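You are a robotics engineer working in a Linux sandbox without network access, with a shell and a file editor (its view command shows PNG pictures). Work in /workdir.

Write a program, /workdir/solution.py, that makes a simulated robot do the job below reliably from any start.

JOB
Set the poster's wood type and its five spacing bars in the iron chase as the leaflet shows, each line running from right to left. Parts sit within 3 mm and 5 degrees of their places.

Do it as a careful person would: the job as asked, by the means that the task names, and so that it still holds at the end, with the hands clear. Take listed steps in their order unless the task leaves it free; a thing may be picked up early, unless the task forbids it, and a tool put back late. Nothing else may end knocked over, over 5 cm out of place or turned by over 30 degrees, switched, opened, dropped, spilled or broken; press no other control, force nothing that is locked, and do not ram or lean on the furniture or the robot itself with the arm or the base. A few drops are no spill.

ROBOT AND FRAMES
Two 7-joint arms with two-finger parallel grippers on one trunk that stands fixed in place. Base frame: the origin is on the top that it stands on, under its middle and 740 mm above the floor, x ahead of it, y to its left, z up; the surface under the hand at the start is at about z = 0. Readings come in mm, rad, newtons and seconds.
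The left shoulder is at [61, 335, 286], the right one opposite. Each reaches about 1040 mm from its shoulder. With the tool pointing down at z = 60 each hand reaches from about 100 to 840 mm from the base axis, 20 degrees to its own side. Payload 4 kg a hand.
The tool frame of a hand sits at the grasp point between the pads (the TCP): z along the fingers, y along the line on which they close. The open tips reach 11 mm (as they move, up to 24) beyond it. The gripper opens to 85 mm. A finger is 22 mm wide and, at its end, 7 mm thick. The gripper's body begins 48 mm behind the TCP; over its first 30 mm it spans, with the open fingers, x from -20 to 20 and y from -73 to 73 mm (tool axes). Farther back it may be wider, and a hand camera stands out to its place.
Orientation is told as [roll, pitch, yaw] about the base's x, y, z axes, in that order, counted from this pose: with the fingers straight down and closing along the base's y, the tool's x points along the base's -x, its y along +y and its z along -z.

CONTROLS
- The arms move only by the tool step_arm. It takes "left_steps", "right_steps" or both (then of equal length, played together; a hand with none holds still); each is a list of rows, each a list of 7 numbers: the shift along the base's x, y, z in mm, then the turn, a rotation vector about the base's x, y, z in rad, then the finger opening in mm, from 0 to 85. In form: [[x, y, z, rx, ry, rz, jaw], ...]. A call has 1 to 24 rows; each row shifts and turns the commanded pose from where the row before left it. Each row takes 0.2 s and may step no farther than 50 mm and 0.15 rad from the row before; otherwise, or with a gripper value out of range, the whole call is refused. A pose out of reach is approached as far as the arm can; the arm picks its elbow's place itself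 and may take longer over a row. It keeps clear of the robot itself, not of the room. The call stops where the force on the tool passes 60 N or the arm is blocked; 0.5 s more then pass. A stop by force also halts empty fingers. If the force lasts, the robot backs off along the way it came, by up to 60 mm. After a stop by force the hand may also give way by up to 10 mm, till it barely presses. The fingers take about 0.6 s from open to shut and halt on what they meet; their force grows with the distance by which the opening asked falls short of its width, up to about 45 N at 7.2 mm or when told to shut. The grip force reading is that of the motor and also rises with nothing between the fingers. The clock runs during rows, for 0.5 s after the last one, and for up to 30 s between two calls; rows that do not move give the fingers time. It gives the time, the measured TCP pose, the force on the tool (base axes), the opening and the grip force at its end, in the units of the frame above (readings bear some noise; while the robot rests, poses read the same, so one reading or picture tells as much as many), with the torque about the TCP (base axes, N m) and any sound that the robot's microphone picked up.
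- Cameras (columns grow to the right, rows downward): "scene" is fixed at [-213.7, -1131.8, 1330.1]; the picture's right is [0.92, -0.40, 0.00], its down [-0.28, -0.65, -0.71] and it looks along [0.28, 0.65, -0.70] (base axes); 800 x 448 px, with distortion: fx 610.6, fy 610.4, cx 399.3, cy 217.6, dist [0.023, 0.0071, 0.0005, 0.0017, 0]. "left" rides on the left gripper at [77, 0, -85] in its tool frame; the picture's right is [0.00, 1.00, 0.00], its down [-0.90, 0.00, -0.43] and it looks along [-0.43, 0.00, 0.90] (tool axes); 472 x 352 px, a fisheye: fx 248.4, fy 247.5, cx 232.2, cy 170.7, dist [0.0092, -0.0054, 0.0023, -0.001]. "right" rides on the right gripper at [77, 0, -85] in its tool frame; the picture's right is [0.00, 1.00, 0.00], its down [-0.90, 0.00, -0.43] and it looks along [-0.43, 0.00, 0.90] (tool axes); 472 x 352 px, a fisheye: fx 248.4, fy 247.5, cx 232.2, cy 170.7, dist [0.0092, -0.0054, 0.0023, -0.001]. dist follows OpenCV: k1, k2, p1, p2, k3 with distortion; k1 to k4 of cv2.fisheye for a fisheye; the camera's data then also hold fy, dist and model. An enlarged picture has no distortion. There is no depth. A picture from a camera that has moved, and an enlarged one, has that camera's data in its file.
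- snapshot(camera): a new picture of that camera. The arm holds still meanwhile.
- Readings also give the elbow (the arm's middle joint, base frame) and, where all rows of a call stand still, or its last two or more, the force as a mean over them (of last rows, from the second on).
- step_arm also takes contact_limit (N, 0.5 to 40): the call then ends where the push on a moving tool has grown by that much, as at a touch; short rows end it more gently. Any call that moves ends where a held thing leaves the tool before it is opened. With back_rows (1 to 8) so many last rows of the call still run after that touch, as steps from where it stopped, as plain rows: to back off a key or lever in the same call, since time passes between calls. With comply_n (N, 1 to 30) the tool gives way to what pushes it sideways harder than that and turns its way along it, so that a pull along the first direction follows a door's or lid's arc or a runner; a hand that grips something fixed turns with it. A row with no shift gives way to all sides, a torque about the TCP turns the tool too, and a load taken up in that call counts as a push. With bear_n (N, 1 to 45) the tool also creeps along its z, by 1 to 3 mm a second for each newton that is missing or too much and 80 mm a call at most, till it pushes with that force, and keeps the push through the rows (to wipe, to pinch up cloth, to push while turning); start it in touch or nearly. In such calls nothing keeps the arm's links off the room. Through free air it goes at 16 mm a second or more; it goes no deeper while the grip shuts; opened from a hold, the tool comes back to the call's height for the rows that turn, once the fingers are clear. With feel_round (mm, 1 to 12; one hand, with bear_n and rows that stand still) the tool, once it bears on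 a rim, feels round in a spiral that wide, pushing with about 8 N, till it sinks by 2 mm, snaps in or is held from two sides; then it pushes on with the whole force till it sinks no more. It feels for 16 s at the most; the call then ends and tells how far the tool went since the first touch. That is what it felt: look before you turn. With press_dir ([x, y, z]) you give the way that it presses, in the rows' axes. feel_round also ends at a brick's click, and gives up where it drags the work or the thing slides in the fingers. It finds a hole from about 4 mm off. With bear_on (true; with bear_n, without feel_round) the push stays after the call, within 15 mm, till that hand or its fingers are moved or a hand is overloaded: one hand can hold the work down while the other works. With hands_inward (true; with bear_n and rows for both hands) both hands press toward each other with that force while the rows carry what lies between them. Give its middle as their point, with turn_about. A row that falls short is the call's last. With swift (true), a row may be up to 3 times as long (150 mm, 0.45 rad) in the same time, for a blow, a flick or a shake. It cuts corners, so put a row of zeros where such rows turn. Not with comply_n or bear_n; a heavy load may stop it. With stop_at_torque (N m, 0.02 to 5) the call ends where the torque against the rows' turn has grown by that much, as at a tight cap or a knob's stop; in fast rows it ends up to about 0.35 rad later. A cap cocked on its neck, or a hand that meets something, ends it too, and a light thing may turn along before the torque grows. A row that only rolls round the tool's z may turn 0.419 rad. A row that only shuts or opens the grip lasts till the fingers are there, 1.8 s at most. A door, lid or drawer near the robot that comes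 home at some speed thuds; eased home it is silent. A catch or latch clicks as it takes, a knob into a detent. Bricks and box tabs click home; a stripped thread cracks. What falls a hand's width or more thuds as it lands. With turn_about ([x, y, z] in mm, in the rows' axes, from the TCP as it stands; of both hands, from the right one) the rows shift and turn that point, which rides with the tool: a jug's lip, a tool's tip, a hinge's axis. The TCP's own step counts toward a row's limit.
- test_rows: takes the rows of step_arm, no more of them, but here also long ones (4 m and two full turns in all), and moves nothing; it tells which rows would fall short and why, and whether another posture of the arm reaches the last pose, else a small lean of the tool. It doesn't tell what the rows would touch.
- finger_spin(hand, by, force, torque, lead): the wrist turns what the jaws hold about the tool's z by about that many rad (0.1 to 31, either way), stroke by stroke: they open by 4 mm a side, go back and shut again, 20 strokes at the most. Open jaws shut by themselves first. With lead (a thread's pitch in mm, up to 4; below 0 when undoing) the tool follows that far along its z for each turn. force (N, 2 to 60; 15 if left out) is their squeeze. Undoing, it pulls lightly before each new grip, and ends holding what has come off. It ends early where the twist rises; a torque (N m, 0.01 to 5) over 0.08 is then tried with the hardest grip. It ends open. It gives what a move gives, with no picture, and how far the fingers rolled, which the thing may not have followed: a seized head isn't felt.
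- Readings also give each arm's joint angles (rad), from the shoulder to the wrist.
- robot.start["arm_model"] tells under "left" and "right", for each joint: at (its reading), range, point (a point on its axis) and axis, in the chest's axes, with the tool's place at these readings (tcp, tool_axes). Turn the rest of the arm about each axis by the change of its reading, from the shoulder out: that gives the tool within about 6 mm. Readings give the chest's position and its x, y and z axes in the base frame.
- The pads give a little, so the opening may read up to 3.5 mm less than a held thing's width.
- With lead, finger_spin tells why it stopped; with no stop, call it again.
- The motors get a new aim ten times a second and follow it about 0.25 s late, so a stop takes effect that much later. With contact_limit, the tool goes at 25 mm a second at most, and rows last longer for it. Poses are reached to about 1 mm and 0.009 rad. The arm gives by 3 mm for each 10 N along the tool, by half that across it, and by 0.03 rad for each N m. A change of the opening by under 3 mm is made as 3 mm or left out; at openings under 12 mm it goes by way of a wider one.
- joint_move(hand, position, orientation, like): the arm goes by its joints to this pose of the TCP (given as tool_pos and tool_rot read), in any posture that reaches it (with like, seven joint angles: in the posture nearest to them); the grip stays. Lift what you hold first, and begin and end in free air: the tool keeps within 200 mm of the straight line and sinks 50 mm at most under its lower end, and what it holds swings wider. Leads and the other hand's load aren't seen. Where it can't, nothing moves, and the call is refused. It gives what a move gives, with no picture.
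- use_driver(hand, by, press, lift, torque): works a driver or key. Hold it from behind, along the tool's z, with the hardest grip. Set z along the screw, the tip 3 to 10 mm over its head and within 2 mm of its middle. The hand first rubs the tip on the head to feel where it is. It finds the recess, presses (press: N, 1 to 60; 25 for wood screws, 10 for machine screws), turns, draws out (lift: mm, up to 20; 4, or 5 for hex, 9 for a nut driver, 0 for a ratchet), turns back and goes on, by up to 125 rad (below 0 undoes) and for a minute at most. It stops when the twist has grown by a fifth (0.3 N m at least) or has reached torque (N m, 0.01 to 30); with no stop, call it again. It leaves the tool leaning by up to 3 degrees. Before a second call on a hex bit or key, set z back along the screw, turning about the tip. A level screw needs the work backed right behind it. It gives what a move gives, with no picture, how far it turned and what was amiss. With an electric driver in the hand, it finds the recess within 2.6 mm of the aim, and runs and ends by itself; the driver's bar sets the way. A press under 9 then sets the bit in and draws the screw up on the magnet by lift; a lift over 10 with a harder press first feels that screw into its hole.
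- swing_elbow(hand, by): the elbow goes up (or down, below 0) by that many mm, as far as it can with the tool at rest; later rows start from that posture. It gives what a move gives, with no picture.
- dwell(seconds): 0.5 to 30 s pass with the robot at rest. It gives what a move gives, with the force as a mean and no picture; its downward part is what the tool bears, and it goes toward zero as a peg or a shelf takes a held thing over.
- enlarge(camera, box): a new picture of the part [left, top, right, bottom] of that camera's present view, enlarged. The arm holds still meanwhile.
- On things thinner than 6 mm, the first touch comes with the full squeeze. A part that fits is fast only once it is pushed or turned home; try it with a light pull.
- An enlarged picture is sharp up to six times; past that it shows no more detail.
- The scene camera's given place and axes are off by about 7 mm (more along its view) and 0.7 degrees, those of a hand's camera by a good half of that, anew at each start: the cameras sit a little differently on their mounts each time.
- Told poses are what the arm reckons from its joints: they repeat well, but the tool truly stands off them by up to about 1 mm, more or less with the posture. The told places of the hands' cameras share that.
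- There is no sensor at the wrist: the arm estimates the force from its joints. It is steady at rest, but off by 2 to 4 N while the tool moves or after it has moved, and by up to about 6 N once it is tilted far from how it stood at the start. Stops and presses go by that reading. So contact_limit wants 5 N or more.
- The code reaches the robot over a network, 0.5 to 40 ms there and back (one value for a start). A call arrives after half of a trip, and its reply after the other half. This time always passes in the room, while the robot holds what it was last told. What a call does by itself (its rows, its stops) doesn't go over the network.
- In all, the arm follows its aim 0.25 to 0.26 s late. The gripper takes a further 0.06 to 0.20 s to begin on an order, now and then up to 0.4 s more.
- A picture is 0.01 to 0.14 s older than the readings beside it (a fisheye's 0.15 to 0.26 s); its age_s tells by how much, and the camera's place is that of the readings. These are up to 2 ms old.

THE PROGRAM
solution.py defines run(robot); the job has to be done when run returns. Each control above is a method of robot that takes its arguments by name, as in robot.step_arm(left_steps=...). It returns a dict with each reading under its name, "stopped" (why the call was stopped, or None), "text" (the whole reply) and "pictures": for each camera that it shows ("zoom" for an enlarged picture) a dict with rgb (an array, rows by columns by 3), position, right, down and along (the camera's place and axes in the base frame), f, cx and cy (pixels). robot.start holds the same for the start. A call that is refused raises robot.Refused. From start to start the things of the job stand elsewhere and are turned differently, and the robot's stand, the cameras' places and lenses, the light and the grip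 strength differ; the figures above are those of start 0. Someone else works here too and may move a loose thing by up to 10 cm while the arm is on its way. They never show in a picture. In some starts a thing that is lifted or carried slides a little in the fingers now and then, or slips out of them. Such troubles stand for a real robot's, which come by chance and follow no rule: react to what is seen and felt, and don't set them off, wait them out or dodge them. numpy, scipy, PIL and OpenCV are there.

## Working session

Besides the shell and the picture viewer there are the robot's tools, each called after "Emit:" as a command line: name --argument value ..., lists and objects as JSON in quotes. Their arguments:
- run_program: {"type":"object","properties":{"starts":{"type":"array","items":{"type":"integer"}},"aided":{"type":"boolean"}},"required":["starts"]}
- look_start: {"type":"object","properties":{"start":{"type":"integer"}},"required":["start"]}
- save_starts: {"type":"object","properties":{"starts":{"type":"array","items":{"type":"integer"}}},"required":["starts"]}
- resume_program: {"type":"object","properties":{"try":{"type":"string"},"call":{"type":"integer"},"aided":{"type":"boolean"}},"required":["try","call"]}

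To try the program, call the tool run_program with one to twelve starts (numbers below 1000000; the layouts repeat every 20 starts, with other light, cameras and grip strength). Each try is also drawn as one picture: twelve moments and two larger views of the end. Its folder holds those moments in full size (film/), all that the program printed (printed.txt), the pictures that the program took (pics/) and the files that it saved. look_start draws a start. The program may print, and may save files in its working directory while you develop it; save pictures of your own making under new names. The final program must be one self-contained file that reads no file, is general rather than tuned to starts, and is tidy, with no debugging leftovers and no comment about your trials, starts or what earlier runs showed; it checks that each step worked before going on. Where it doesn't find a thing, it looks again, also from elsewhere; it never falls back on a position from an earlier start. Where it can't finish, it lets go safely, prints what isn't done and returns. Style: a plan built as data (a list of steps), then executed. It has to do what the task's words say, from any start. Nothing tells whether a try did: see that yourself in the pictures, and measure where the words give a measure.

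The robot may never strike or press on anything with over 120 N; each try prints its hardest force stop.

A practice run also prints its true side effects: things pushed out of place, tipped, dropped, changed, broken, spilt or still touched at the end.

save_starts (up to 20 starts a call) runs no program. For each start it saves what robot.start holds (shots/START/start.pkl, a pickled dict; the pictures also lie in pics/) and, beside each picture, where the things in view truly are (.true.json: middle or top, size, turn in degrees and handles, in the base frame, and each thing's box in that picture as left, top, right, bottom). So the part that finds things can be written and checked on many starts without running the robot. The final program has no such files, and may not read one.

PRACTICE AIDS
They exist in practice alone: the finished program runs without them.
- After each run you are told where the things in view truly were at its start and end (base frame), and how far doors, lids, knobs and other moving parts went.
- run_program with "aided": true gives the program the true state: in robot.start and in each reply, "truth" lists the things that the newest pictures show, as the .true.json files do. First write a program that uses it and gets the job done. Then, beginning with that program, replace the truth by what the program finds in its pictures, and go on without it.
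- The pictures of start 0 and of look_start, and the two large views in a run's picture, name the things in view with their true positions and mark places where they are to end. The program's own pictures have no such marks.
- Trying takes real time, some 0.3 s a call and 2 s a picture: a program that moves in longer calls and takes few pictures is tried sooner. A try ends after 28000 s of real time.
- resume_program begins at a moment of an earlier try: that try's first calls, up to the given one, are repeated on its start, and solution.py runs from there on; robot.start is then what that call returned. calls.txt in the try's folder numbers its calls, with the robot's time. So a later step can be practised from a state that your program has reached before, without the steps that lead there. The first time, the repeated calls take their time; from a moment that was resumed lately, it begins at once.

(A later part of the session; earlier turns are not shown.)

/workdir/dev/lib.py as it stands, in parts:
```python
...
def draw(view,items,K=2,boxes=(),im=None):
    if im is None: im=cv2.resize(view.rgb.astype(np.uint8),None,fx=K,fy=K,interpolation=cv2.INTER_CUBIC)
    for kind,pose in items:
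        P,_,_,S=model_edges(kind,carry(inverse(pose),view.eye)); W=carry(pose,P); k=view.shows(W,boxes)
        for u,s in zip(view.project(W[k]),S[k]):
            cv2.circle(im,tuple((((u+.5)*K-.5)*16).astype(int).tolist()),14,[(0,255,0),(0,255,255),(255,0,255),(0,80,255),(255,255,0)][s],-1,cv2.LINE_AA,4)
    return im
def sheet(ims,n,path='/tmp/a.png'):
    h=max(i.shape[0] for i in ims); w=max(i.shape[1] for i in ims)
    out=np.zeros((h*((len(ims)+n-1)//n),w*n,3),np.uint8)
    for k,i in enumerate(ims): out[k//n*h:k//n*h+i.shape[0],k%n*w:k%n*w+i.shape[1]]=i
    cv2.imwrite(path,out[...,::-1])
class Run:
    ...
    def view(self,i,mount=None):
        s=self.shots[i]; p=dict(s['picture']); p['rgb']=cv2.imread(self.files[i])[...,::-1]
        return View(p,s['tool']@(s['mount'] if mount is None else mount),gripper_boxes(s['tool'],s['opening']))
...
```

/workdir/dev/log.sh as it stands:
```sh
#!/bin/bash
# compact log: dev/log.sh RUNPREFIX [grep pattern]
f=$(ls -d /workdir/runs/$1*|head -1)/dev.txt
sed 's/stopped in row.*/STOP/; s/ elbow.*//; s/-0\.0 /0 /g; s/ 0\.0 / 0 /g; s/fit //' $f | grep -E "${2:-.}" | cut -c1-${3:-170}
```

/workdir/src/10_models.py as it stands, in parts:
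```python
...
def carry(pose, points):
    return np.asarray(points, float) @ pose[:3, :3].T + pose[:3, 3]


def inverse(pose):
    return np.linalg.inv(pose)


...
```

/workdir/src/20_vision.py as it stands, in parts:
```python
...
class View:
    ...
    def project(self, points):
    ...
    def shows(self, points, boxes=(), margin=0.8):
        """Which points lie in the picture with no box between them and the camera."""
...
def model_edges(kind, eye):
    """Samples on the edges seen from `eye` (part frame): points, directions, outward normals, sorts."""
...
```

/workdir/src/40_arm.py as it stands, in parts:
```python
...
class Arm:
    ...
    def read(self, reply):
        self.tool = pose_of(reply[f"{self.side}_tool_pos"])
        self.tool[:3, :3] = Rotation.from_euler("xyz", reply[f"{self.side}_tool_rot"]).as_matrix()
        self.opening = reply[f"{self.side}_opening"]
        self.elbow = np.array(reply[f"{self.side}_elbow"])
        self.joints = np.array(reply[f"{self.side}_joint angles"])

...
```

Emit:
run_program --starts '[18,19,22,24,29,32,34,35]'

```text
start 18: the program ran to its end; ended at 1650 s after 1038 calls; force stops 0; side effects: none; picture: runs/034_start18/film.png
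truly, at the start (base frame, mm): iron type chase middle [260.0, 128.0, 23.0], turned -90.0 degrees; short spacing bar middle [285.0, 296.0, 20.0], turned -90.0 degrees; short spacing bar middle [285.0, -152.0, 20.0], turned -90.0 degrees; long spacing bar middle [385.0, 128.0, 20.0], turned -90.0 degrees; long spacing bar middle [433.0, 128.0, 20.0], turned -90.0 degrees; long spacing bar middle [180.0, -272.0, 20.0], turned -90.0 degrees; letter a block middle [250.0, -285.0, 24.0], turned -90.0 degrees; letter t block middle [327.0, 431.0, 24.0], turned -90.0 degrees; letter e block middle [327.0, 363.0, 24.0], turned -90.0 degrees; letter l block middle [250.0, -217.0, 24.0], turned -90.0 degrees; letter i block middle [404.0, -285.0, 24.0], turned -90.0 degrees; letter e block middle [250.0, 431.0, 24.0], turned -90.0 degrees; letter r block middle [250.0, 363.0, 24.0], turned -90.0 degrees; letter o block middle [327.0, -217.0, 24.0], turned -90.0 degrees; letter u block middle [404.0, 363.0, 24.0], turned -90.0 degrees; letter v block middle [250.0, -353.0, 24.0], turned -90.0 degrees
truly, at the end (base frame, mm): iron type chase middle [260.0, 128.0, 23.0], turned -90.0 degrees; short spacing bar middle [260.0, 228.0, 25.0], turned -90.0 degrees; short spacing bar middle [260.0, 27.0, 25.0], turned -90.0 degrees; long spacing bar middle [322.0, 128.0, 25.0], turned -90.0 degrees; long spacing bar middle [198.0, 128.0, 25.0], turned -90.0 degrees; long spacing bar middle [261.0, 128.0, 25.0], turned -90.0 degrees; letter a block middle [291.0, 53.0, 29.0], turned -90.0 degrees; letter t block middle [291.0, 83.0, 29.0], turned -90.0 degrees; letter e block middle [291.0, 110.0, 29.0], turned -90.0 degrees; letter l block middle [291.0, 135.0, 29.0], turned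 -90.0 degrees; letter i block middle [291.0, 156.0, 29.0], turned -90.0 degrees; letter e block middle [230.0, 138.0, 29.0], turned -90.0 degrees; letter r block middle [230.0, 165.0, 29.0], turned -90.0 degrees; letter o block middle [230.0, 51.0, 29.0], turned -90.0 degrees; letter u block middle [230.0, 80.0, 29.0], turned -90.0 degrees; letter v block middle [229.0, 109.0, 29.0], turned -90.0 degrees
A at (75, 31): the A slipped out of the fingers
T at (44, 31): the T slipped out of the fingers
T at (44, 31): the T slipped out of the fingers
I at (-29, 31): not seen in the chase: I at (-29, 31)
I at (-29, 31): the I slipped out of the fingers
E at (-50, 31): the E slipped out of the fingers
R at (-78, 31): the R slipped out of the fingers
All parts are set.

start 19: the program ran to its end; ended at 1403 s after 878 calls; force stops 0; side effects: none; picture: runs/034_start19/film.png
truly, at the start (base frame, mm): iron type chase middle [260.0, 128.0, 23.0], turned -90.0 degrees; short spacing bar middle [285.0, 296.0, 20.0], turned -90.0 degrees; short spacing bar middle [285.0, -152.0, 20.0], turned -90.0 degrees; long spacing bar middle [385.0, 128.0, 20.0], turned -90.0 degrees; long spacing bar middle [433.0, 128.0, 20.0], turned -90.0 degrees; long spacing bar middle [180.0, -272.0, 20.0], turned -90.0 degrees; letter a block middle [250.0, -285.0, 24.0], turned -90.0 degrees; letter t block middle [327.0, 431.0, 24.0], turned -90.0 degrees; letter e block middle [327.0, 363.0, 24.0], turned -90.0 degrees; letter l block middle [250.0, -217.0, 24.0], turned -90.0 degrees; letter i block middle [404.0, -285.0, 24.0], turned -90.0 degrees; letter e block middle [250.0, 431.0, 24.0], turned -90.0 degrees; letter r block middle [250.0, 363.0, 24.0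], turned -90.0 degrees; letter o block middle [327.0, -217.0, 24.0], turned -90.0 degrees; letter u block middle [404.0, 363.0, 24.0], turned -90.0 degrees; letter v block middle [250.0, -353.0, 24.0], turned -90.0 degrees
truly, at the end (base frame, mm): iron type chase middle [260.0, 128.0, 23.0], turned -90.0 degrees; short spacing bar middle [260.0, 228.0, 25.0], turned -90.0 degrees; short spacing bar middle [260.0, 27.0, 25.0], turned -90.0 degrees; long spacing bar middle [322.0, 128.0, 25.0], turned -90.0 degrees; long spacing bar middle [198.0, 128.0, 25.0], turned -90.0 degrees; long spacing bar middle [261.0, 128.0, 25.0], turned -90.0 degrees; letter a block middle [291.0, 53.0, 29.0], turned -90.0 degrees; letter t block middle [291.0, 83.0, 29.0], turned -90.0 degrees; letter e block middle [291.0, 110.0, 29.0], turned -90.0 degrees; letter l block middle [291.0, 136.0, 29.0], turned -90.0 degrees; letter i block middle [291.0, 156.0, 29.0], turned -90.0 degrees; letter e block middle [230.0, 138.0, 29.0], turned -90.0 degrees; letter r block middle [230.0, 165.0, 29.0], turned -90.0 degrees; letter o block middle [229.0, 50.0, 29.0], turned -90.0 degrees; letter u block middle [230.0, 79.0, 29.0], turned -90.0 degrees; letter v block middle [230.0, 109.0, 29.0], turned -90.0 degrees
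short bar at (100, 0): the short bar slipped out of the fingers
short bar at (-100, 0): the short bar slipped out of the fingers
long bar at (0, -61): the long bar slipped out of the fingers
A at (75, 31): the A isn't where it was
T at (44, 31): the T slipped out of the fingers
L at (-8, 31): the L slipped out of the fingers
R at (-78, 31): the R slipped out of the fingers
All parts are set.

start 22: the program ran to its end; ended at 1393 s after 861 calls; force stops 0; side effects: none; picture: runs/034_start22/film.png
truly, at the start (base frame, mm): iron type chase middle [260.0, 128.0, 23.0], turned -90.0 degrees; short spacing bar middle [285.0, 296.0, 20.0], turned -90.0 degrees; short spacing bar middle [285.0, -152.0, 20.0], turned -90.0 degrees; long spacing bar middle [385.0, 128.0, 20.0], turned -90.0 degrees; long spacing bar middle [433.0, 128.0, 20.0], turned -90.0 degrees; long spacing bar middle [180.0, -272.0, 20.0], turned -90.0 degrees; letter a block middle [250.0, -285.0, 24.0], turned -90.0 degrees; letter t block middle [327.0, 431.0, 24.0], turned -90.0 degrees; letter e block middle [327.0, 363.0, 24.0], turned -90.0 degrees; letter l block middle [250.0, -217.0, 24.0], turned -90.0 degrees; letter i block middle [404.0, -285.0, 24.0], turned -90.0 degrees; letter e block middle [250.0, 431.0, 24.0], turned -90.0 degrees; letter r block middle [250.0, 363.0, 24.0], turned -90.0 degrees; letter o block middle [327.0, -217.0, 24.0], turned -90.0 degrees; letter u block middle [404.0, 363.0, 24.0], turned -90.0 degrees; letter v block middle [250.0, -353.0, 24.0], turned -90.0 degrees
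truly, at the end (base frame, mm): iron type chase middle [260.0, 128.0, 23.0], turned -90.0 degrees; short spacing bar middle [260.0, 228.0, 25.0], turned -90.0 degrees; short spacing bar middle [260.0, 27.0, 25.0], turned -90.0 degrees; long spacing bar middle [322.0, 128.0, 25.0], turned -90.0 degrees; long spacing bar middle [198.0, 128.0, 25.0], turned -90.0 degrees; long spacing bar middle [261.0, 128.0, 25.0], turned -90.0 degrees; letter a block middle [291.0, 52.0, 29.0], turned -90.0 degrees; letter t block middle [291.0, 83.0, 29.0], turned -90.0 degrees; letter e block middle [291.0, 109.0, 29.0], turned -90.0 degrees; letter l block middle [291.0, 135.0, 29.0], turned -90.0 degrees; letter i block middle [291.0, 156.0, 29.0], turned -90.0 degrees; letter e block middle [229.0, 138.0, 29.0], turned -90.0 degrees; letter r block middle [230.0, 165.0, 29.0], turned -90.0 degrees; letter o block middle [229.0, 50.0, 29.0], turned -90.0 degrees; letter u block middle [230.0, 80.0, 29.0], turned -90.0 degrees; letter v block middle [230.0, 109.0, 29.0], turned -90.0 degrees
short bar at (100, 0): the short bar slipped out of the fingers
short bar at (100, 0): the short bar slipped out of the fingers
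short bar at (100, 0): the short bar slipped out of the fingers
short bar at (100, 0): the short bar slipped out of the fingers
A at (75, 31): the A slipped out of the fingers
A at (75, 31): the A slipped out of the fingers
I at (-29, 31): not seen in the chase: I at (-29, 31)
long bar at (0, 0): the long bar isn't where it was
All parts are set.

start 24: the program ran to its end; ended at 1484 s after 940 calls; force stops 0; side effects: none; picture: runs/034_start24/film.png
truly, at the start (base frame, mm): iron type chase middle [260.0, 128.0, 23.0], turned -90.0 degrees; short spacing bar middle [285.0, 296.0, 20.0], turned -90.0 degrees; short spacing bar middle [285.0, -152.0, 20.0], turned -90.0 degrees; long spacing bar middle [385.0, 128.0, 20.0], turned -90.0 degrees; long spacing bar middle [433.0, 128.0, 20.0], turned -90.0 degrees; long spacing bar middle [180.0, -272.0, 20.0], turned -90.0 degrees; letter a block middle [250.0, -285.0, 24.0], turned -90.0 degrees; letter t block middle [327.0, 431.0, 24.0], turned -90.0 degrees; letter e block middle [327.0, 363.0, 24.0], turned -90.0 degrees; letter l block middle [250.0, -217.0, 24.0], turned -90.0 degrees; letter i block middle [404.0, -285.0, 24.0], turned -90.0 degrees; letter e block middle [250.0, 431.0, 24.0], turned -90.0 degrees; letter r block middle [250.0, 363.0, 24.0], turned -90.0 degrees; letter o block middle [327.0, -217.0, 24.0], turned -90.0 degrees; letter u block middle [404.0, 363.0, 24.0], turned -90.0 degrees; letter v block middle [250.0, -353.0, 24.0], turned -90.0 degrees
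truly, at the end (base frame, mm): iron type chase middle [260.0, 128.0, 23.0], turned -90.0 degrees; short spacing bar middle [260.0, 228.0, 25.0], turned -90.0 degrees; short spacing bar middle [260.0, 27.0, 25.0], turned -90.0 degrees; long spacing bar middle [198.0, 128.0, 25.0], turned -90.0 degrees; long spacing bar middle [322.0, 128.0, 25.0], turned -90.0 degrees; long spacing bar middle [261.0, 128.0, 25.0], turned -90.0 degrees; letter a block middle [291.0, 52.0, 29.0], turned -90.0 degrees; letter t block middle [291.0, 83.0, 29.0], turned -90.0 degrees; letter e block middle [291.0, 109.0, 29.0], turned -90.0 degrees; letter l block middle [291.0, 135.0, 29.0], turned -90.0 degrees; letter i block middle [291.0, 156.0, 29.0], turned -90.0 degrees; letter e block middle [229.0, 138.0, 29.0], turned -90.0 degrees; letter r block middle [230.0, 166.0, 29.0], turned -90.0 degrees; letter o block middle [230.0, 51.0, 29.0], turned -90.0 degrees; letter u block middle [229.0, 80.0, 29.0], turned -90.0 degrees; letter v block middle [230.0, 109.0, 29.0], turned -90.0 degrees
long bar at (0, 61): the long bar slipped out of the fingers
long bar at (0, 61): the long bar slipped out of the fingers
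long bar at (0, 0): the long bar slipped out of the fingers
V at (18, -31): the V slipped out of the fingers
V at (18, -31): the V slipped out of the fingers
E at (-11, -31): the right arm didn't get there: it fell short
R at (-38, -31): the R slipped out of the fingers
! at (-86, -31): the ! slipped out of the fingers
All parts are set.

start 29: the program ran to its end; ended at 2054 s after 1230 calls; force stops 0; side effects: none; picture: runs/034_start29/film.png
truly, at the start (base frame, mm): iron type chase middle [260.0, 128.0, 23.0], turned -90.0 degrees; short spacing bar middle [285.0, 296.0, 20.0], turned -90.0 degrees; short spacing bar middle [285.0, -152.0, 20.0], turned -90.0 degrees; long spacing bar middle [385.0, 128.0, 20.0], turned -90.0 degrees; long spacing bar middle [433.0, 128.0, 20.0], turned -90.0 degrees; long spacing bar middle [180.0, -272.0, 20.0], turned -90.0 degrees; letter a block middle [250.0, -285.0, 24.0], turned -90.0 degrees; letter t block middle [327.0, 431.0, 24.0], turned -90.0 degrees; letter e block middle [327.0, 363.0, 24.0], turned -90.0 degrees; letter l block middle [250.0, -217.0, 24.0], turned -90.0 degrees; letter i block middle [404.0, -285.0, 24.0], turned -90.0 degrees; letter e block middle [250.0, 431.0, 24.0], turned -90.0 degrees; letter r block middle [250.0, 363.0, 24.0], turned -90.0 degrees; letter o block middle [327.0, -217.0, 24.0], turned -90.0 degrees; letter u block middle [404.0, 363.0, 24.0], turned -90.0 degrees; letter v block middle [250.0, -353.0, 24.0], turned -90.0 degrees
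truly, at the end (base frame, mm): iron type chase middle [260.0, 128.0, 23.0], turned -90.0 degrees; short spacing bar middle [260.0, 228.0, 25.0], turned -90.0 degrees; short spacing bar middle [260.0, 27.0, 25.0], turned -90.0 degrees; long spacing bar middle [322.0, 128.0, 25.0], turned -90.0 degrees; long spacing bar middle [199.0, 128.0, 25.0], turned -90.0 degrees; long spacing bar middle [261.0, 128.0, 25.0], turned -90.0 degrees; letter a block middle [291.0, 52.0, 29.0], turned -90.0 degrees; letter t block middle [291.0, 83.0, 29.0], turned -90.0 degrees; letter e block middle [291.0, 110.0, 29.0], turned -90.0 degrees; letter l block middle [291.0, 135.0, 29.0], turned -90.0 degrees; letter i block middle [291.0, 156.0, 29.0], turned -90.0 degrees; letter e block middle [230.0, 138.0, 29.0], turned -90.0 degrees; letter r block middle [230.0, 165.0, 29.0], turned -90.0 degrees; letter o block middle [230.0, 50.0, 29.0], turned -90.0 degrees; letter u block middle [229.0, 79.0, 29.0], turned -90.0 degrees; letter v block middle [230.0, 109.0, 29.0], turned -90.0 degrees
short bar at (-100, 0): the short bar slipped out of the fingers
A at (75, 31): the A slipped out of the fingers
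A at (75, 31): the A slipped out of the fingers
A at (75, 31): the A slipped out of the fingers
A at (75, 31): the A slipped out of the fingers
R at (-78, 31): the R slipped out of the fingers
R at (-78, 31): the R slipped out of the fingers
R at (-78, 31): the R slipped out of the fingers
long bar at (0, 0): the long bar slipped out of the fingers
! at (-86, -31): the ! slipped out of the fingers
All parts are set.

start 32: the program ran to its end; ended at 1931 s after 1144 calls; force stops 0; side effects: none; picture: runs/034_start32/film.png
truly, at the start (base frame, mm): iron type chase middle [259.0, 131.0, 23.0], turned -90.0 degrees; short spacing bar middle [285.0, 299.0, 20.0], turned -90.0 degrees; short spacing bar middle [283.0, -149.0, 20.0], turned -90.0 degrees; long spacing bar middle [384.0, 130.0, 20.0], turned -90.0 degrees; long spacing bar middle [432.0, 130.0, 20.0], turned -90.0 degrees; long spacing bar middle [177.0, -269.0, 20.0], turned -90.0 degrees; letter a block middle [247.0, -282.0, 24.0], turned -90.0 degrees; letter t block middle [328.0, 434.0, 24.0], turned -90.0 degrees; letter e block middle [327.0, 366.0, 24.0], turned -90.0 degrees; letter l block middle [248.0, -214.0, 24.0], turned -90.0 degrees; letter i block middle [401.0, -283.0, 24.0], turned -90.0 degrees; letter e block middle [251.0, 434.0, 24.0], turned -90.0 degrees; letter r block middle [250.0, 366.0, 24.0], turned -90.0 degrees; letter o block middle [325.0, -214.0, 24.0], turned -90.0 degrees; letter u block middle [404.0, 365.0, 24.0], turned -90.0 degrees; letter v block middle [247.0, -350.0, 24.0], turned -90.0 degrees
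truly, at the end (base frame, mm): iron type chase middle [259.0, 131.0, 23.0], turned -90.0 degrees; short spacing bar middle [260.0, 231.0, 25.0], turned -90.0 degrees; short spacing bar middle [259.0, 30.0, 25.0], turned -90.0 degrees; long spacing bar middle [321.0, 131.0, 25.0], turned -90.0 degrees; long spacing bar middle [198.0, 131.0, 25.0], turned -90.0 degrees; long spacing bar middle [260.0, 131.0, 25.0], turned -90.0 degrees; letter a block middle [290.0, 56.0, 29.0], turned -90.0 degrees; letter t block middle [290.0, 86.0, 29.0], turned -90.0 degrees; letter e block middle [291.0, 180.0, 29.0], turned -90.0 degrees; letter l block middle [290.0, 138.0, 29.0], turned -90.0 degrees; letter i block middle [291.0, 159.0, 29.0], turned -90.0 degrees; letter e block middle [228.0, 141.0, 29.0], turned -90.0 degrees; letter r block middle [229.0, 168.0, 29.0], turned -90.0 degrees; letter o block middle [229.0, 54.0, 29.0], turned -90.0 degrees; letter u block middle [228.0, 83.0, 29.0], turned -90.0 degrees; letter v block middle [229.0, 112.0, 29.0], turned -90.0 degrees
short bar at (-100, 0): the short bar slipped out of the fingers
E at (18, 31): the E slipped out of the fingers
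E at (18, 31): the fingers didn't close on the E as planned
E at (18, 31): the fingers didn't close on the E as planned
L at (-8, 31): the L slipped out of the fingers
I at (-29, 31): the I slipped out of the fingers
E at (-50, 31): the E slipped out of the fingers
E at (-50, 31): the E slipped out of the fingers
! at (-86, -31): the right arm didn't get there: it fell short
All parts are set.

start 34: the program ran to its end; ended at 1682 s after 1017 calls; force stops 0; side effects: none; picture: runs/034_start34/film.png
truly, at the start (base frame, mm): iron type chase middle [260.0, 128.0, 23.0], turned -90.0 degrees; short spacing bar middle [285.0, 296.0, 20.0], turned -90.0 degrees; short spacing bar middle [285.0, -152.0, 20.0], turned -90.0 degrees; long spacing bar middle [385.0, 128.0, 20.0], turned -90.0 degrees; long spacing bar middle [433.0, 128.0, 20.0], turned -90.0 degrees; long spacing bar middle [180.0, -272.0, 20.0], turned -90.0 degrees; letter a block middle [250.0, -285.0, 24.0], turned -90.0 degrees; letter t block middle [327.0, 431.0, 24.0], turned -90.0 degrees; letter e block middle [327.0, 363.0, 24.0], turned -90.0 degrees; letter l block middle [250.0, -217.0, 24.0], turned -90.0 degrees; letter i block middle [404.0, -285.0, 24.0], turned -90.0 degrees; letter e block middle [250.0, 431.0, 24.0], turned -90.0 degrees; letter r block middle [250.0, 363.0, 24.0], turned -90.0 degrees; letter o block middle [327.0, -217.0, 24.0], turned -90.0 degrees; letter u block middle [404.0, 363.0, 24.0], turned -90.0 degrees; letter v block middle [250.0, -353.0, 24.0], turned -90.0 degrees
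truly, at the end (base frame, mm): iron type chase middle [260.0, 128.0, 23.0], turned -90.0 degrees; short spacing bar middle [260.0, 228.0, 25.0], turned -90.0 degrees; short spacing bar middle [260.0, 27.0, 25.0], turned -90.0 degrees; long spacing bar middle [322.0, 128.0, 25.0], turned -90.0 degrees; long spacing bar middle [199.0, 128.0, 25.0], turned -90.0 degrees; long spacing bar middle [261.0, 128.0, 25.0], turned -90.0 degrees; letter a block middle [291.0, 52.0, 29.0], turned -90.0 degrees; letter t block middle [291.0, 83.0, 29.0], turned -90.0 degrees; letter e block middle [291.0, 109.0, 29.0], turned -90.0 degrees; letter l block middle [291.0, 135.0, 29.0], turned -90.0 degrees; letter i block middle [291.0, 155.0, 29.0], turned -90.0 degrees; letter e block middle [229.0, 138.0, 29.0], turned -90.0 degrees; letter r block middle [230.0, 165.0, 29.0], turned -90.0 degrees; letter o block middle [229.0, 50.0, 29.0], turned -90.0 degrees; letter u block middle [229.0, 80.0, 29.0], turned -90.0 degrees; letter v block middle [230.0, 109.0, 29.0], turned -90.0 degrees
short bar at (100, 0): the short bar slipped out of the fingers
long bar at (0, 61): the long bar slipped out of the fingers
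A at (75, 31): the A slipped out of the fingers
A at (75, 31): the A slipped out of the fingers
I at (-29, 31): the I slipped out of the fingers
O at (77, -31): the O slipped out of the fingers
All parts are set.

start 35: the program ran to its end; ended at 1388 s after 886 calls; force stops 0; side effects: none; picture: runs/034_start35/film.png
truly, at the start (base frame, mm): iron type chase middle [260.0, 128.0, 23.0], turned -90.0 degrees; short spacing bar middle [285.0, 296.0, 20.0], turned -90.0 degrees; short spacing bar middle [285.0, -152.0, 20.0], turned -90.0 degrees; long spacing bar middle [385.0, 128.0, 20.0], turned -90.0 degrees; long spacing bar middle [433.0, 128.0, 20.0], turned -90.0 degrees; long spacing bar middle [180.0, -272.0, 20.0], turned -90.0 degrees; letter a block middle [250.0, -285.0, 24.0], turned -90.0 degrees; letter t block middle [327.0, 431.0, 24.0], turned -90.0 degrees; letter e block middle [327.0, 363.0, 24.0], turned -90.0 degrees; letter l block middle [250.0, -217.0, 24.0], turned -90.0 degrees; letter i block middle [404.0, -285.0, 24.0], turned -90.0 degrees; letter e block middle [250.0, 431.0, 24.0], turned -90.0 degrees; letter r block middle [250.0, 363.0, 24.0], turned -90.0 degrees; letter o block middle [327.0, -217.0, 24.0], turned -90.0 degrees; letter u block middle [404.0, 363.0, 24.0], turned -90.0 degrees; letter v block middle [250.0, -353.0, 24.0], turned -90.0 degrees
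truly, at the end (base frame, mm): iron type chase middle [260.0, 128.0, 23.0], turned -90.0 degrees; short spacing bar middle [260.0, 228.0, 25.0], turned -90.0 degrees; short spacing bar middle [260.0, 27.0, 33.0], turned -90.0 degrees; long spacing bar middle [322.0, 128.0, 25.0], turned -90.0 degrees; long spacing bar middle [199.0, 128.0, 25.0], turned -90.0 degrees; long spacing bar middle [261.0, 128.0, 25.0], turned -90.0 degrees; letter a block middle [291.0, 52.0, 29.0], turned -90.0 degrees; letter t block middle [291.0, 83.0, 29.0], turned -90.0 degrees; letter e block middle [291.0, 109.0, 29.0], turned -90.0 degrees; letter l block middle [291.0, 135.0, 29.0], turned -90.0 degrees; letter i block middle [291.0, 156.0, 29.0], turned -90.0 degrees; letter e block middle [230.0, 138.0, 29.0], turned -90.0 degrees; letter r block middle [230.0, 165.0, 29.0], turned -90.0 degrees; letter o block middle [230.0, 51.0, 29.0], turned -90.0 degrees; letter u block middle [230.0, 80.0, 29.0], turned -90.0 degrees; letter v block middle [230.0, 109.0, 29.0], turned -90.0 degrees
long bar at (0, -61): the long bar slipped out of the fingers
E at (18, 31): the E slipped out of the fingers
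L at (-8, 31): the L slipped out of the fingers
E at (-50, 31): the E slipped out of the fingers
R at (-38, -31): the R slipped out of the fingers
T at (-66, -31): the T slipped out of the fingers
! at (-86, -31): the ! slipped out of the fingers
Not done: short bar at (100, 0)
```

```bash
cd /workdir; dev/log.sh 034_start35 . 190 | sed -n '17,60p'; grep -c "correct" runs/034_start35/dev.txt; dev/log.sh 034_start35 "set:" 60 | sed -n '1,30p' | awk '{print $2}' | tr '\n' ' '
```

```text
   sight chase shot 15 q1.00 [-0.1 -0.4 0 | -0.2 0 0.0]
   mount [-75.5 2.0 77.0 | 113.1 112.9 25.4] chase [260.1 127.8 11.8 | 0 0 -90.2]
   parts 19 missing [] short bar(286,-152,12,90) I(404,-285,11,90) L(250,-217,11,-90) O(327,-217,11,90) E(404,-217,12,-90) T(327,431,11,-90) U(404,363,12,-90) E(250,431,11,-90) V(249,-353,11
t=92 c=45 work_on short bar at (100, 0)
t=122 c=48 take short bar[285.8 -152.5 11.7 | 0 0.0 -90.1] right[0.0 0 29.3 | 0 0 -90.0]
   take short bar shot 16 q0.90 [-0.6 -1.2 0.3 | 0 0 0.1]
   look_in_hand short bar shot 17 q0.89 [0.1 0.5 0.7 | 0.2 0 0.0]
   look_in_hand short bar shot 17 q1.00 [0.3 0.4 -1.8 | -0.1 -0.2 0.3]
t=130 c=55 lower_bar short bar at (100, 0) right[0.4 0 35.2 | 0.2 0.3 -90.1]
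   look_in_hand short bar shot 18 q0.98 [-0.1 0.1 1.2 | 0.3 -0.1 -0.1]
   fit_chase chase shot 19 q1.00 [-0.9 0.4 0 | 0 0.1 0.2]
t=136 c=60 seat short bar at (100, 0) right[0.5 0 34.0 | -0.1 0.1 -90.0] [260.5 128.7 11.8 | 0 0.1 -90.1] [260.4 44.9 49.7 | 0.1 -0.3 179.9]
   send 61 right [260.2 45.0 54.9 | 0 -0.2 180.0] F [-2.1  0.   0.1] open 16.0 STOP
   seat [-17.1 -0.2 4.2 | 0 -0.1 0.1]
t=140 c=63 push_home short bar at (100, 0)
t=150 c=68 inspect right
   fit_chase chase shot 20 q1.00 [0.5 -0.6 0.5 | 0 0 0.1]
   set: s(5.7,0.1,-4.2) unseen []
t=153 c=71 work_on short bar at (100, 0)
t=153 c=71 correct short bar at (100, 0)
t=153 c=71 inspect right
   fit_chase chase shot 21 q1.00 [-0.1 0.2 0.1 | 0 0 0.0]
   set: s(5.9,0.2,-4.4) unseen []
t=156 c=74 work_on short bar at (-100, 0)
t=156 c=74 take short bar[285.3 296.8 11.5 | 0 0.0 -89.9] right[0.0 0 29.3 | 0 0 -90.0]
   take short bar shot 22 q0.86 [0.8 -0.6 0.9 | 0 0 0.1]
   look_in_hand short bar shot 23 q0.95 [0.3 0.5 1.0 | 0.2 0 0.0]
t=165 c=81 lower_bar short bar at (-100, 0) right[0.0 0.2 27.5 | 0 -0.4 -90.1]
   look_in_hand short bar shot 24 q1.00 [0.1 0.2 -0.8 | -0.1 0 -0.0]
   fit_chase chase shot 25 q1.00 [-0.3 0.4 0.2 | 0 0 0.0]
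t=171 c=87 seat short bar at (-100, 0) right[-0.1 0 28.3 | 0.1 -0.3 -90.0] [260.5 128.6 12.6 | 0 0 -90.0] [260.4 211.9 44.9 | -0.2 -0.4 -180.0]
   seat [16.9 0.1 0.2 | 0 -0.2 -0.0]
t=175 c=90 push_home short bar at (-100, 0)
   send 94 right [260.5 209.6 37.6 | -0.3 -0.3 -90.0] F [-1.9 -4.9  0.9] open 64.5 
t=185 c=96 inspect right
   fit_chase chase shot 26 q1.00 [0.4 -0.5 -0.2 | 0 0 -0.1]
   set: s(5.9,0.1,-4.4) s(-0.2,0.2,0.0) unseen []
t=189 c=99 work_on long bar at (0, 61)
t=200 c=102 take long bar[386.1 128.2 11.0 | 0 0 -90.2] left[0.0 0 29.3 | 0 0.0 0.0]
   take long bar shot 27 q0.90 [0.7 -0.9 0.3 | 0 0 -0.0]
   look_in_hand long bar shot 28 q0.88 [-0.1 -0.8 0.5 | 0 0 -0.0]
t=208 c=109 lower_bar long bar at (0, 61) left[-0.1 0.4 28.7 | 0.1 0 0.3]
   look_in_hand long bar shot 29 q0.94 [-0.1 0.1 1.3 | 0 0.2 0.1]
   fit_chase chase shot 30 q1.00 [0.1 -0.5 -1.0 | 0 0 -0.2]
2
s(5.7,0.1,-4.2) s(5.9,0.2,-4.4) s(5.9,0.1,-4.4) s(5.9,0.0,-4.3) s(6.0,0.2,-4.4) s(5.9,0.2,-4.5) s(6.1,-0.0,-4.8) s(6.1,0.0,-4.8) s(6.0,0.0,-4.8) s(6.0,0.1,-4.8) s(6.0,0.2,-4.7) s(6.0,0.2,-4.7) s(6.0,0.3,-4.7) s(6.1,0.0,-4.8) s(6.1,-0.0,-4.8) s(6.0,0.2,-4.7) s(6.2,0.2,-4.7) s(6.2,0.1,-4.6) s(6.3,0.1,-4.6) s(6.3,0.1,-4.6) s(6.3,0.2,-4.6) s(6.2,0.1,-4.6) s(6.3,0.1,-4.7) s(6.2,0.2,-4.6) s(6.3,0.1,-4.7) s(6.3,-0.1,-4.7) s(6.1,0.2,-4.5) 
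```

```bash
cd /workdir && cat > /tmp/d.py <<'EOF'
exec(open('/workdir/dev/lib.py').read())
R=Run('034_start35'); ims=[]
for i in (17,):
    v=R.view(i)
    for f in [f for f in R.fits if f['shot']==i][:2]:
        ims+= [draw(v,[(f['kind'],f['pose'])],1.2,f['boxes'])]
v=R.view(20); ims.append(draw(v,[(f['kind'],f['pose']) for f in R.fits if f['shot']==20 and f['kind']!='chase'],1.2))
sheet(ims,3)
EOF
python3 /tmp/d.py; cat runs/03[34]_*/dev.txt | grep -A2 " seat .* bar" | grep "^   seat" | awk '{print $4}' | sort -n | tr '\n' ' '; echo;  cat runs/03[34]_*/dev.txt | grep -A2 " seat . at" | grep "^   seat" | awk '{print int($4+.5)}' | sort -n | uniq -c | tr '\n' ' '; echo; cat runs/03[34]_*/dev.txt | grep "lower_bar .* at" | awk '{print $11, $4}' | sort -n | tr '\n' ' '
```

```text
-0.9 -0.7 -0.7 -0.6 -0.5 -0.4 -0.3 -0.3 -0.2 -0.1 -0.1 -0.0 0.0 0.0 0.1 0.1 0.1 0.1 0.2 0.2 0.2 0.3 0.4 0.4 0.5 0.5 0.5 0.5 0.6 0.6 0.6 0.6 0.6 0.6 0.6 0.7 0.7 0.7 0.7 0.7 0.8 0.8 0.9 0.9 0.9 1.0 1.0 1.1 1.1 1.1 1.2 1.2 1.2 1.2 1.3 1.3 1.4 1.4 1.4 1.4 1.5 1.5 1.6 1.6 1.6 1.7 1.7 1.7 1.7 1.8 1.9 2.0 2.3 4.2 
      1 1       3 2      33 3     147 4      32 5       4 6 
27.2 short 27.4 long 27.5 short 27.7 long 27.7 short 27.9 long 28.2 long 28.2 long 28.3 long 28.4 long 28.4 long 28.4 long 28.4 long 28.5 long 28.5 long 28.5 short 28.5 short 28.6 long 28.6 long 28.6 short 28.7 long 28.7 long 28.7 long 28.7 long 28.7 short 28.8 long 28.8 long 28.8 long 28.9 long 28.9 long 28.9 long 28.9 long 28.9 long 28.9 long 28.9 short 28.9 short 29.0 long 29.0 short 29.0 short 29.1 long 29.1 long 29.1 long 29.1 short 29.2 long 29.2 long 29.2 long 29.2 long 29.3 long 29.3 long 29.3 long 29.3 long 29.3 short 29.3 short 29.4 long 29.4 short 29.4 short 29.4 short 29.5 short 29.6 long 29.6 long 29.6 short 29.6 short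 29.7 long 29.7 long 29.7 long 29.7 long 29.7 short 29.7 short 29.8 long 29.8 long 29.8 short 29.9 long 29.9 long 29.9 short 30.0 long 30.1 short 30.1 short 30.2 long 30.2 short 30.2 short 30.3 long 30.3 short 30.3 short 30.5 long 30.7 short 31.2 short 31.5 short 31.7 short 35.2 short 
```

View /tmp/a.png

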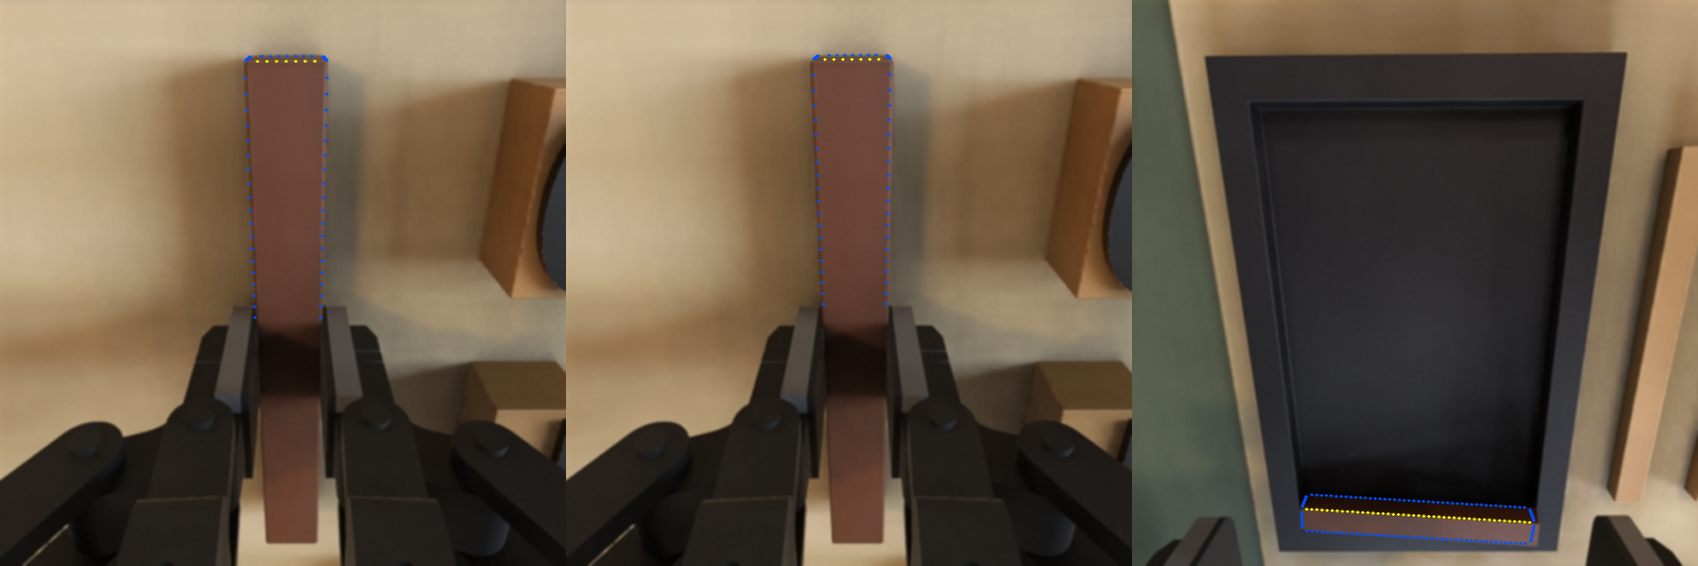

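```bash
cd /workdir && cat > /tmp/d.py <<'EOF'
exec(open('/workdir/dev/lib.py').read())
R=Run('034_start35')
v=R.view(17); f=[f for f in R.fits if f['shot']==17][0]; s=R.shots[17]
P,D,O,S=model_edges(f['kind'],carry(inverse(f['pose']),v.eye)); W=carry(f['pose'],P)
loc=carry(inverse(s['tool']),W); far=loc[:,0]>60
print(s['opening'],carry(inverse(s['tool']),v.eye)); print(loc[far]); print(v.project(W[far]))
G=v.gripper
for i,b in enumerate(G):
    v.gripper=[b]; print(i,b[1],b[2],v.shows(W[far]).astype(int))
EOF
python3 /tmp/d.py
```

```text
16.0 [-75.86   0.92  88.47]
[[ 69.31  -6.16 -12.81]
 [ 69.31  -4.34 -12.81]
 [ 69.32  -2.52 -12.81]
 [ 69.33  -0.7  -12.82]
 [ 69.33   1.12 -12.82]
 [ 69.34   2.94 -12.82]
 [ 69.34   4.76 -12.83]
 [ 66.29  -8.57 -12.8 ]
 [ 63.28  -8.56 -12.8 ]
 [ 60.26  -8.55 -12.8 ]
 [ 66.34   7.18 -12.83]
 [ 63.33   7.19 -12.83]
 [ 60.31   7.2  -12.83]]
[[225.81 451.19]
 [230.72 451.18]
 [235.63 451.16]
 [240.53 451.15]
 [245.44 451.14]
 [250.35 451.13]
 [255.25 451.12]
 [219.11 445.81]
 [218.89 440.31]
 [218.67 434.72]
 [261.89 445.71]
 [262.04 440.21]
 [262.19 434.61]]
0 [-20 -75  48] [20 75 78] [0 0 0 0 0 0 0 0 0 0 0 0 0]
1 [-11.    8.  -24.3] [11.  15.2 48. ] [1 1 1 1 1 1 1 1 1 1 1 1 1]
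2 [-11.  -15.2 -24.3] [11. -8. 48.] [1 1 1 1 1 1 1 1 1 1 1 1 1]
3 [-11.    8.  -19.3] [11.  20.4 48. ] [1 1 1 1 1 1 1 1 1 1 1 1 1]
4 [-11.  -20.4 -19.3] [11. -8. 48.] [1 1 1 1 1 1 1 1 1 1 1 1 1]
5 [-14.    8.   -0.3] [14. 25. 48.] [1 1 1 1 1 1 1 1 1 1 1 1 1]
6 [-14.  -25.   -0.3] [14. -8. 48.] [1 1 1 1 1 1 1 1 1 1 1 1 1]
7 [-20.    6.    9.7] [20 75 48] [1 1 1 1 1 1 1 1 1 1 1 0 0]
8 [-20.  -75.    9.7] [20. -6. 48.] [1 1 1 1 1 1 1 0 0 0 1 1 1]
```

```bash
cd /workdir && for s in 18 22; do echo "== $s"; dev/log.sh 034_start$s . 130 | grep -B9 -A14 "TROUBLE work_on not seen" | grep -vE "parts|set:"; done; for s in 24 32; do echo "== $s"; dev/log.sh 034_start$s . 150 | grep -B6 -A3 "TROUBLE work_on the right arm" | grep -vE "parts|set:"; done
```

```text
== 18
t=729 c=403 lower_type I at (-29, 31) right[-4.3 0 33.9 | 0 0.9 0.2]
   look_in_hand I shot 104 q0.94 [0 0 -0.1 | 0 0.1 -0.0]
   fit_chase chase shot 105 q1.00 [0.1 0.5 1.0 | 0 0.0 -0.3]
t=740 c=413 seat I at (-29, 31) right[-4.4 0 34.0 | 0 0.8 0.2] [260.7 127.9 12.9 | 0 0 -90.2] [291.8 160.0 56.2 | 0.6 0.6 -90.0]
   seat [1.3 0.6 4.6 | 0 0 0.2]
t=743 c=416 inspect right
   fit_chase chase shot 106 q1.00 [-0.2 0.1 -0.1 | 0 0.1 0.0]
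   inspect I shot 106 q0.47 [-0.1 -0.8 0 | 0 0.0 -0.2]
   TROUBLE work_on not seen in the chase: I at (-29, 31)
t=746 c=419 recover
t=748 c=421 survey
t=772 c=436 inspect left
   fit_chase chase shot 113 q1.00 [0.2 0.4 -0.8 | 0 0.0 0.1]
   inspect I shot 113 q0.51 [-0.3 -0.8 0 | 0 0.0 0.4]
t=777 c=439 search 
t=777 c=439 look_round [291.32005863 155.26851485  33.56301235] 75
   stray I views 4 last shot 117 rating 1.13 [291.4 159.1 18.3 | 0.8 1.5 -90.1] tilt 2
t=814 c=450 adopt I[291.4 159.1 18.3 | 0.8 1.5 -90.1]
    search -> True cpu 5.9
t=814 c=450 work_on I at (-29, 31)
t=814 c=450 correct I at (-29, 31)
== 22
t=826 c=416 lower_type I at (-29, 31) right[-4.1 -0.2 34.6 | 0 1.3 0.2]
   look_in_hand I shot 111 q0.94 [0.1 -0.1 -0.3 | 0.1 0.3 0.0]
   fit_chase chase shot 112 q1.00 [-0.7 -0.9 0.7 | 0 0.1 -0.1]
t=837 c=426 seat I at (-29, 31) right[-4.4 -0.1 35.0 | -0.1 1.0 0.1] [259.5 128.3 12.7 | 0 0.1 -90.1] [290.5 160.4 56.1 | 0.8 0.9 
   seat [0.7 0.6 3.9 | 0 0 -0.1]
t=840 c=429 inspect right
   fit_chase chase shot 113 q1.00 [-0.2 0 -0.3 | -0.1 0 0.1]
   inspect I shot 113 q0.36 [-1.4 -0.3 0 | 0 0 3.1]
   TROUBLE work_on not seen in the chase: I at (-29, 31)
t=843 c=432 recover
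t=845 c=434 survey
t=869 c=449 inspect left
   fit_chase chase shot 120 q1.00 [-0.7 0.4 -0.6 | 0 0.0 0.0]
t=873 c=452 work_on E at (-50, 31)
t=896 c=455 take E[405.4 -216.9 12.3 | 0 0 -89.8] right[0.0 0 34.4 | 0 0.0 0.0]
   take E shot 121 q1.00 [-0.4 -0.7 0.4 | 0 0 -0.4]
   look_in_hand E shot 122 q0.90 [0.5 0.3 -0.2 | 0 -0.2 -0.1]
t=903 c=462 lower_type E at (-50, 31) right[-0.3 -0.1 35.3 | -0.2 0.3 0.0]
   look_in_hand E shot 123 q0.77 [-0.2 0 0.3 | -0.1 -0.3 0.0]
   fit_chase chase shot 124 q1.00 [-0.8 -0.8 1.1 | 0 0 -0.1]
t=914 c=472 seat E at (-50, 31) right[0.0 -0.1 35.0 | -0.1 0.6 0.0] [259.3 128.5 12.9 | 0 0 -90.1] [290.3 179.6 56.3 | 0.4 0.6 -90
== 24
t=1025 c=594 work_on E at (-11, -31)
t=1025 c=594 move_aside E[250.5 430.7 12.3 | 0 0 -89.8]
t=1025 c=594 take E[250.5 430.7 12.3 | 0 0 -89.8] right[5.9 0 29.5 | 0 17.2 0.0]
   take E shot 151 q1.00 [0.2 0.1 0.1 | 0 0 -0.4]
   TROUBLE take the right arm didn't get there: it fell short
   TROUBLE move_aside the right arm didn't get there: it fell short
   TROUBLE work_on the right arm didn't get there: it fell short
t=1031 c=598 recover
   unwound right [ 1.283  1.15  -0.201  0.426  0.18   1.567  0.204] -> [ 0.206  0.264 -0.457  2.047  0.154  0.866 -0.152]
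t=1039 c=602 survey
== 32
t=1806 c=949 work_on ! at (-86, -31)
t=1806 c=949 move_aside ![405.0 433.2 12.5 | 0 0.0 -90.1]
t=1806 c=949 take ![405.0 433.2 12.5 | 0 0.0 -90.1] right[8.9 0 29.0 | 0 25.8 0.0]
   take ! shot 247 q1.00 [0.0 -0.1 0.9 | 0 0.1 -0.2]
   TROUBLE take the right arm didn't get there: it fell short
   TROUBLE move_aside the right arm didn't get there: it fell short
   TROUBLE work_on the right arm didn't get there: it fell short
t=1813 c=953 recover
   unwound right [ 1.15   1.157  0.066  0.393 -0.059  1.593  0.438] -> [ 0.312  0.246 -0.321  2.053  0.099  0.86  -0.084]
t=1820 c=957 survey
```

```bash
cd /workdir && for s in 18 19 22 24 29 32 34 35; do echo "== $s"; dev/log.sh 034_start$s "stray|adopt|unwound|text|FALSE|correct|follow|TROUBLE (take|move_aside|recover|put_down)" 105 | sed 's/ last shot//; s/^t=[0-9]* c=[0-9]* //; s/^ *//' | awk '/^stray/{print $1,$2,"v"$4,"#"$5,$7,$8,$9,$10,"tilt",$NF; next} /^adopt/{print "adopt"; next} {print}' | tr '\n' ';' ; echo; done
```

```text
== 18
stray A v4 #50 1.13 [290.2 54.7 18.3 tilt 1;adopt;correct A at (75, 31);stray T v4 #78 1.13 [289.7 85.5 17.9 tilt 1;adopt;correct T at (44, 31);TROUBLE put_down the T slipped out of the fingers;TROUBLE move_aside the T slipped out of the fingers;stray I v4 #117 1.13 [291.4 159.1 18.3 tilt 2;adopt;correct I at (-29, 31);TROUBLE put_down the I slipped out of the fingers;TROUBLE move_aside the I slipped out of the fingers;stray E v4 #145 1.12 [290.3 183.5 17.9 tilt 1;adopt;stray R v4 #170 0.98 [299.0 86.3 41.9 tilt 1;stray R v8 #174 1.05 [299.4 86.5 42.5 tilt 0;adopt;
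== 19
stray short vviews #4 rating 1.27 [259.1 44.6 tilt 7;adopt;stray short vviews #4 rating 1.19 [260.2 210.9 tilt 1;adopt;correct short bar at (-100, 0);stray long vviews #4 rating 1.21 [216.4 127.2 tilt 1;adopt;correct long bar at (0, -61);TROUBLE take the A isn't where it was;stray T v4 #107 1.03 [290.9 84.3 17.8 tilt 3;adopt;stray L v4 #127 1.06 [291.6 135.8 17.5 tilt 1;adopt;
== 22
TROUBLE take the short bar slipped out of the fingers;TROUBLE take the short bar slipped out of the fingers;stray short vviews #4 rating 1.19 [260.1 46.2 tilt 5;adopt;TROUBLE put_down the short bar slipped out of the fingers;TROUBLE move_aside the short bar slipped out of the fingers;stray A v4 #93 1.12 [288.7 54.4 18.3 tilt 0;adopt;TROUBLE take the long bar isn't where it was;
== 24
stray long vviews #4 rating 1.29 [304.2 129.7 tilt 5;adopt;stray long vviews #4 rating 1.23 [306.0 128.3 tilt 1;adopt;correct long bar at (0, 61);TROUBLE take the V slipped out of the fingers;TROUBLE take the V slipped out of the fingers;TROUBLE take the right arm didn't get there: it fell short;TROUBLE move_aside the right arm didn't get there: it fell short;unwound right [ 1.283  1.15  -0.201  0.426  0.18   1.567  0.204] -> [ 0.206  0.264 -0.457  2.047  0.15;TROUBLE put_down the R slipped out of the fingers;TROUBLE move_aside the R slipped out of the fingers;stray ! v4 #199 0.89 [246.9 95.5 42.0 tilt 3;stray ! v8 #203 0.93 [247.5 94.5 41.3 tilt 1;adopt;
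== 29
TROUBLE take the short bar slipped out of the fingers;stray A v4 #59 1.16 [289.9 55.3 17.8 tilt 0;adopt;correct A at (75, 31);stray A v4 #82 1.15 [288.8 54.4 18.1 tilt 1;adopt;correct A at (75, 31);stray A v4 #105 1.17 [289.2 57.4 17.8 tilt 1;adopt;TROUBLE put_down the A slipped out of the fingers;TROUBLE move_aside the A slipped out of the fingers;stray A v4 #116 1.01 [291.0 28.2 33.9 tilt 1;stray A v8 #120 1.11 [291.2 28.2 33.9 tilt 1;adopt;TROUBLE take the R slipped out of the fingers;stray R v4 #188 1.09 [314.5 -179.0 27.6 tilt 90;adopt;stray ! v4 #265 0.89 [250.6 57.8 41.6 tilt 2;stray ! v8 #269 0.97 [250.5 57.7 41.8 tilt 1;adopt;
== 32
stray ! v4 #19 1.04 [404.7 433.2 12.7 tilt 2;adopt;stray short vviews #4 rating 1.27 [258.2 214.6 tilt 7;adopt;stray E v4 #86 1.09 [287.9 120.3 18.5 tilt 1;adopt;TROUBLE take the fingers didn't close on the E as planned;TROUBLE move_aside the fingers didn't close on the E as planned;stray E v4 #97 1.10 [288.6 120.4 18.1 tilt 1;adopt;TROUBLE take the fingers didn't close on the E as planned;TROUBLE move_aside the fingers didn't close on the E as planned;stray E v4 #108 1.14 [288.7 120.4 19.1 tilt 3;adopt;stray L v4 #135 1.11 [289.0 140.4 17.8 tilt 1;adopt;stray I v4 #150 1.09 [287.9 163.0 18.5 tilt 1;adopt;stray E v4 #177 1.12 [290.3 186.2 18.5 tilt 1;adopt;TROUBLE put_down the E slipped out of the fingers;TROUBLE move_aside the E slipped out of the fingers;stray E v4 #188 1.15 [270.9 -80.8 25.4 tilt 88;adopt;unwound left [ 1.241  0.63   0.611  1.606  2.745 -1.033 -2.087] -> [ 0.271  0.241 -0.379  2.065  0.119;FALSE lower_type;TROUBLE take the right arm didn't get there: it fell short;TROUBLE move_aside the right arm didn't get there: it fell short;unwound right [ 1.15   1.157  0.066  0.393 -0.059  1.593  0.438] -> [ 0.312  0.246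 -0.321  2.053  0.09;
== 34
stray ! v4 #19 1.04 [405.0 431.0 12.2 tilt 2;adopt;stray short vviews #4 rating 1.21 [260.3 45.7 tilt 2;adopt;correct short bar at (100, 0);stray long vviews #4 rating 1.15 [305.5 127.9 tilt 0;adopt;correct long bar at (0, 61);stray A v4 #82 0.66 [276.1 -221.8 58.4 tilt 148;stray A v4 #86 1.27 [255.9 -285.7 35.9 tilt 178;adopt;stray A v4 #97 1.20 [273.0 -81.0 29.6 tilt 90;adopt;unwound right [ 1.216  0.344  0.635  2.08   2.868 -0.803 -1.991] -> [ 0.183  0.264 -0.48   2.049  0.15;stray O v4 #170 1.11 [230.2 55.8 17.2 tilt 1;adopt;
== 35
correct short bar at (100, 0);FALSE lower_bar;stray long vviews #4 rating 1.21 [216.8 128.3 tilt 2;adopt;correct long bar at (0, -61);TROUBLE take the E slipped out of the fingers;TROUBLE take the L slipped out of the fingers;FALSE lower_bar;TROUBLE put_down the R slipped out of the fingers;TROUBLE move_aside the R slipped out of the fingers;stray R v4 #155 1.00 [258.1 249.2 34.6 tilt 2;stray R v8 #159 1.05 [258.5 249.0 34.2 tilt 1;adopt;stray T v4 #186 1.02 [230.4 194.2 17.7 tilt 1;adopt;
```

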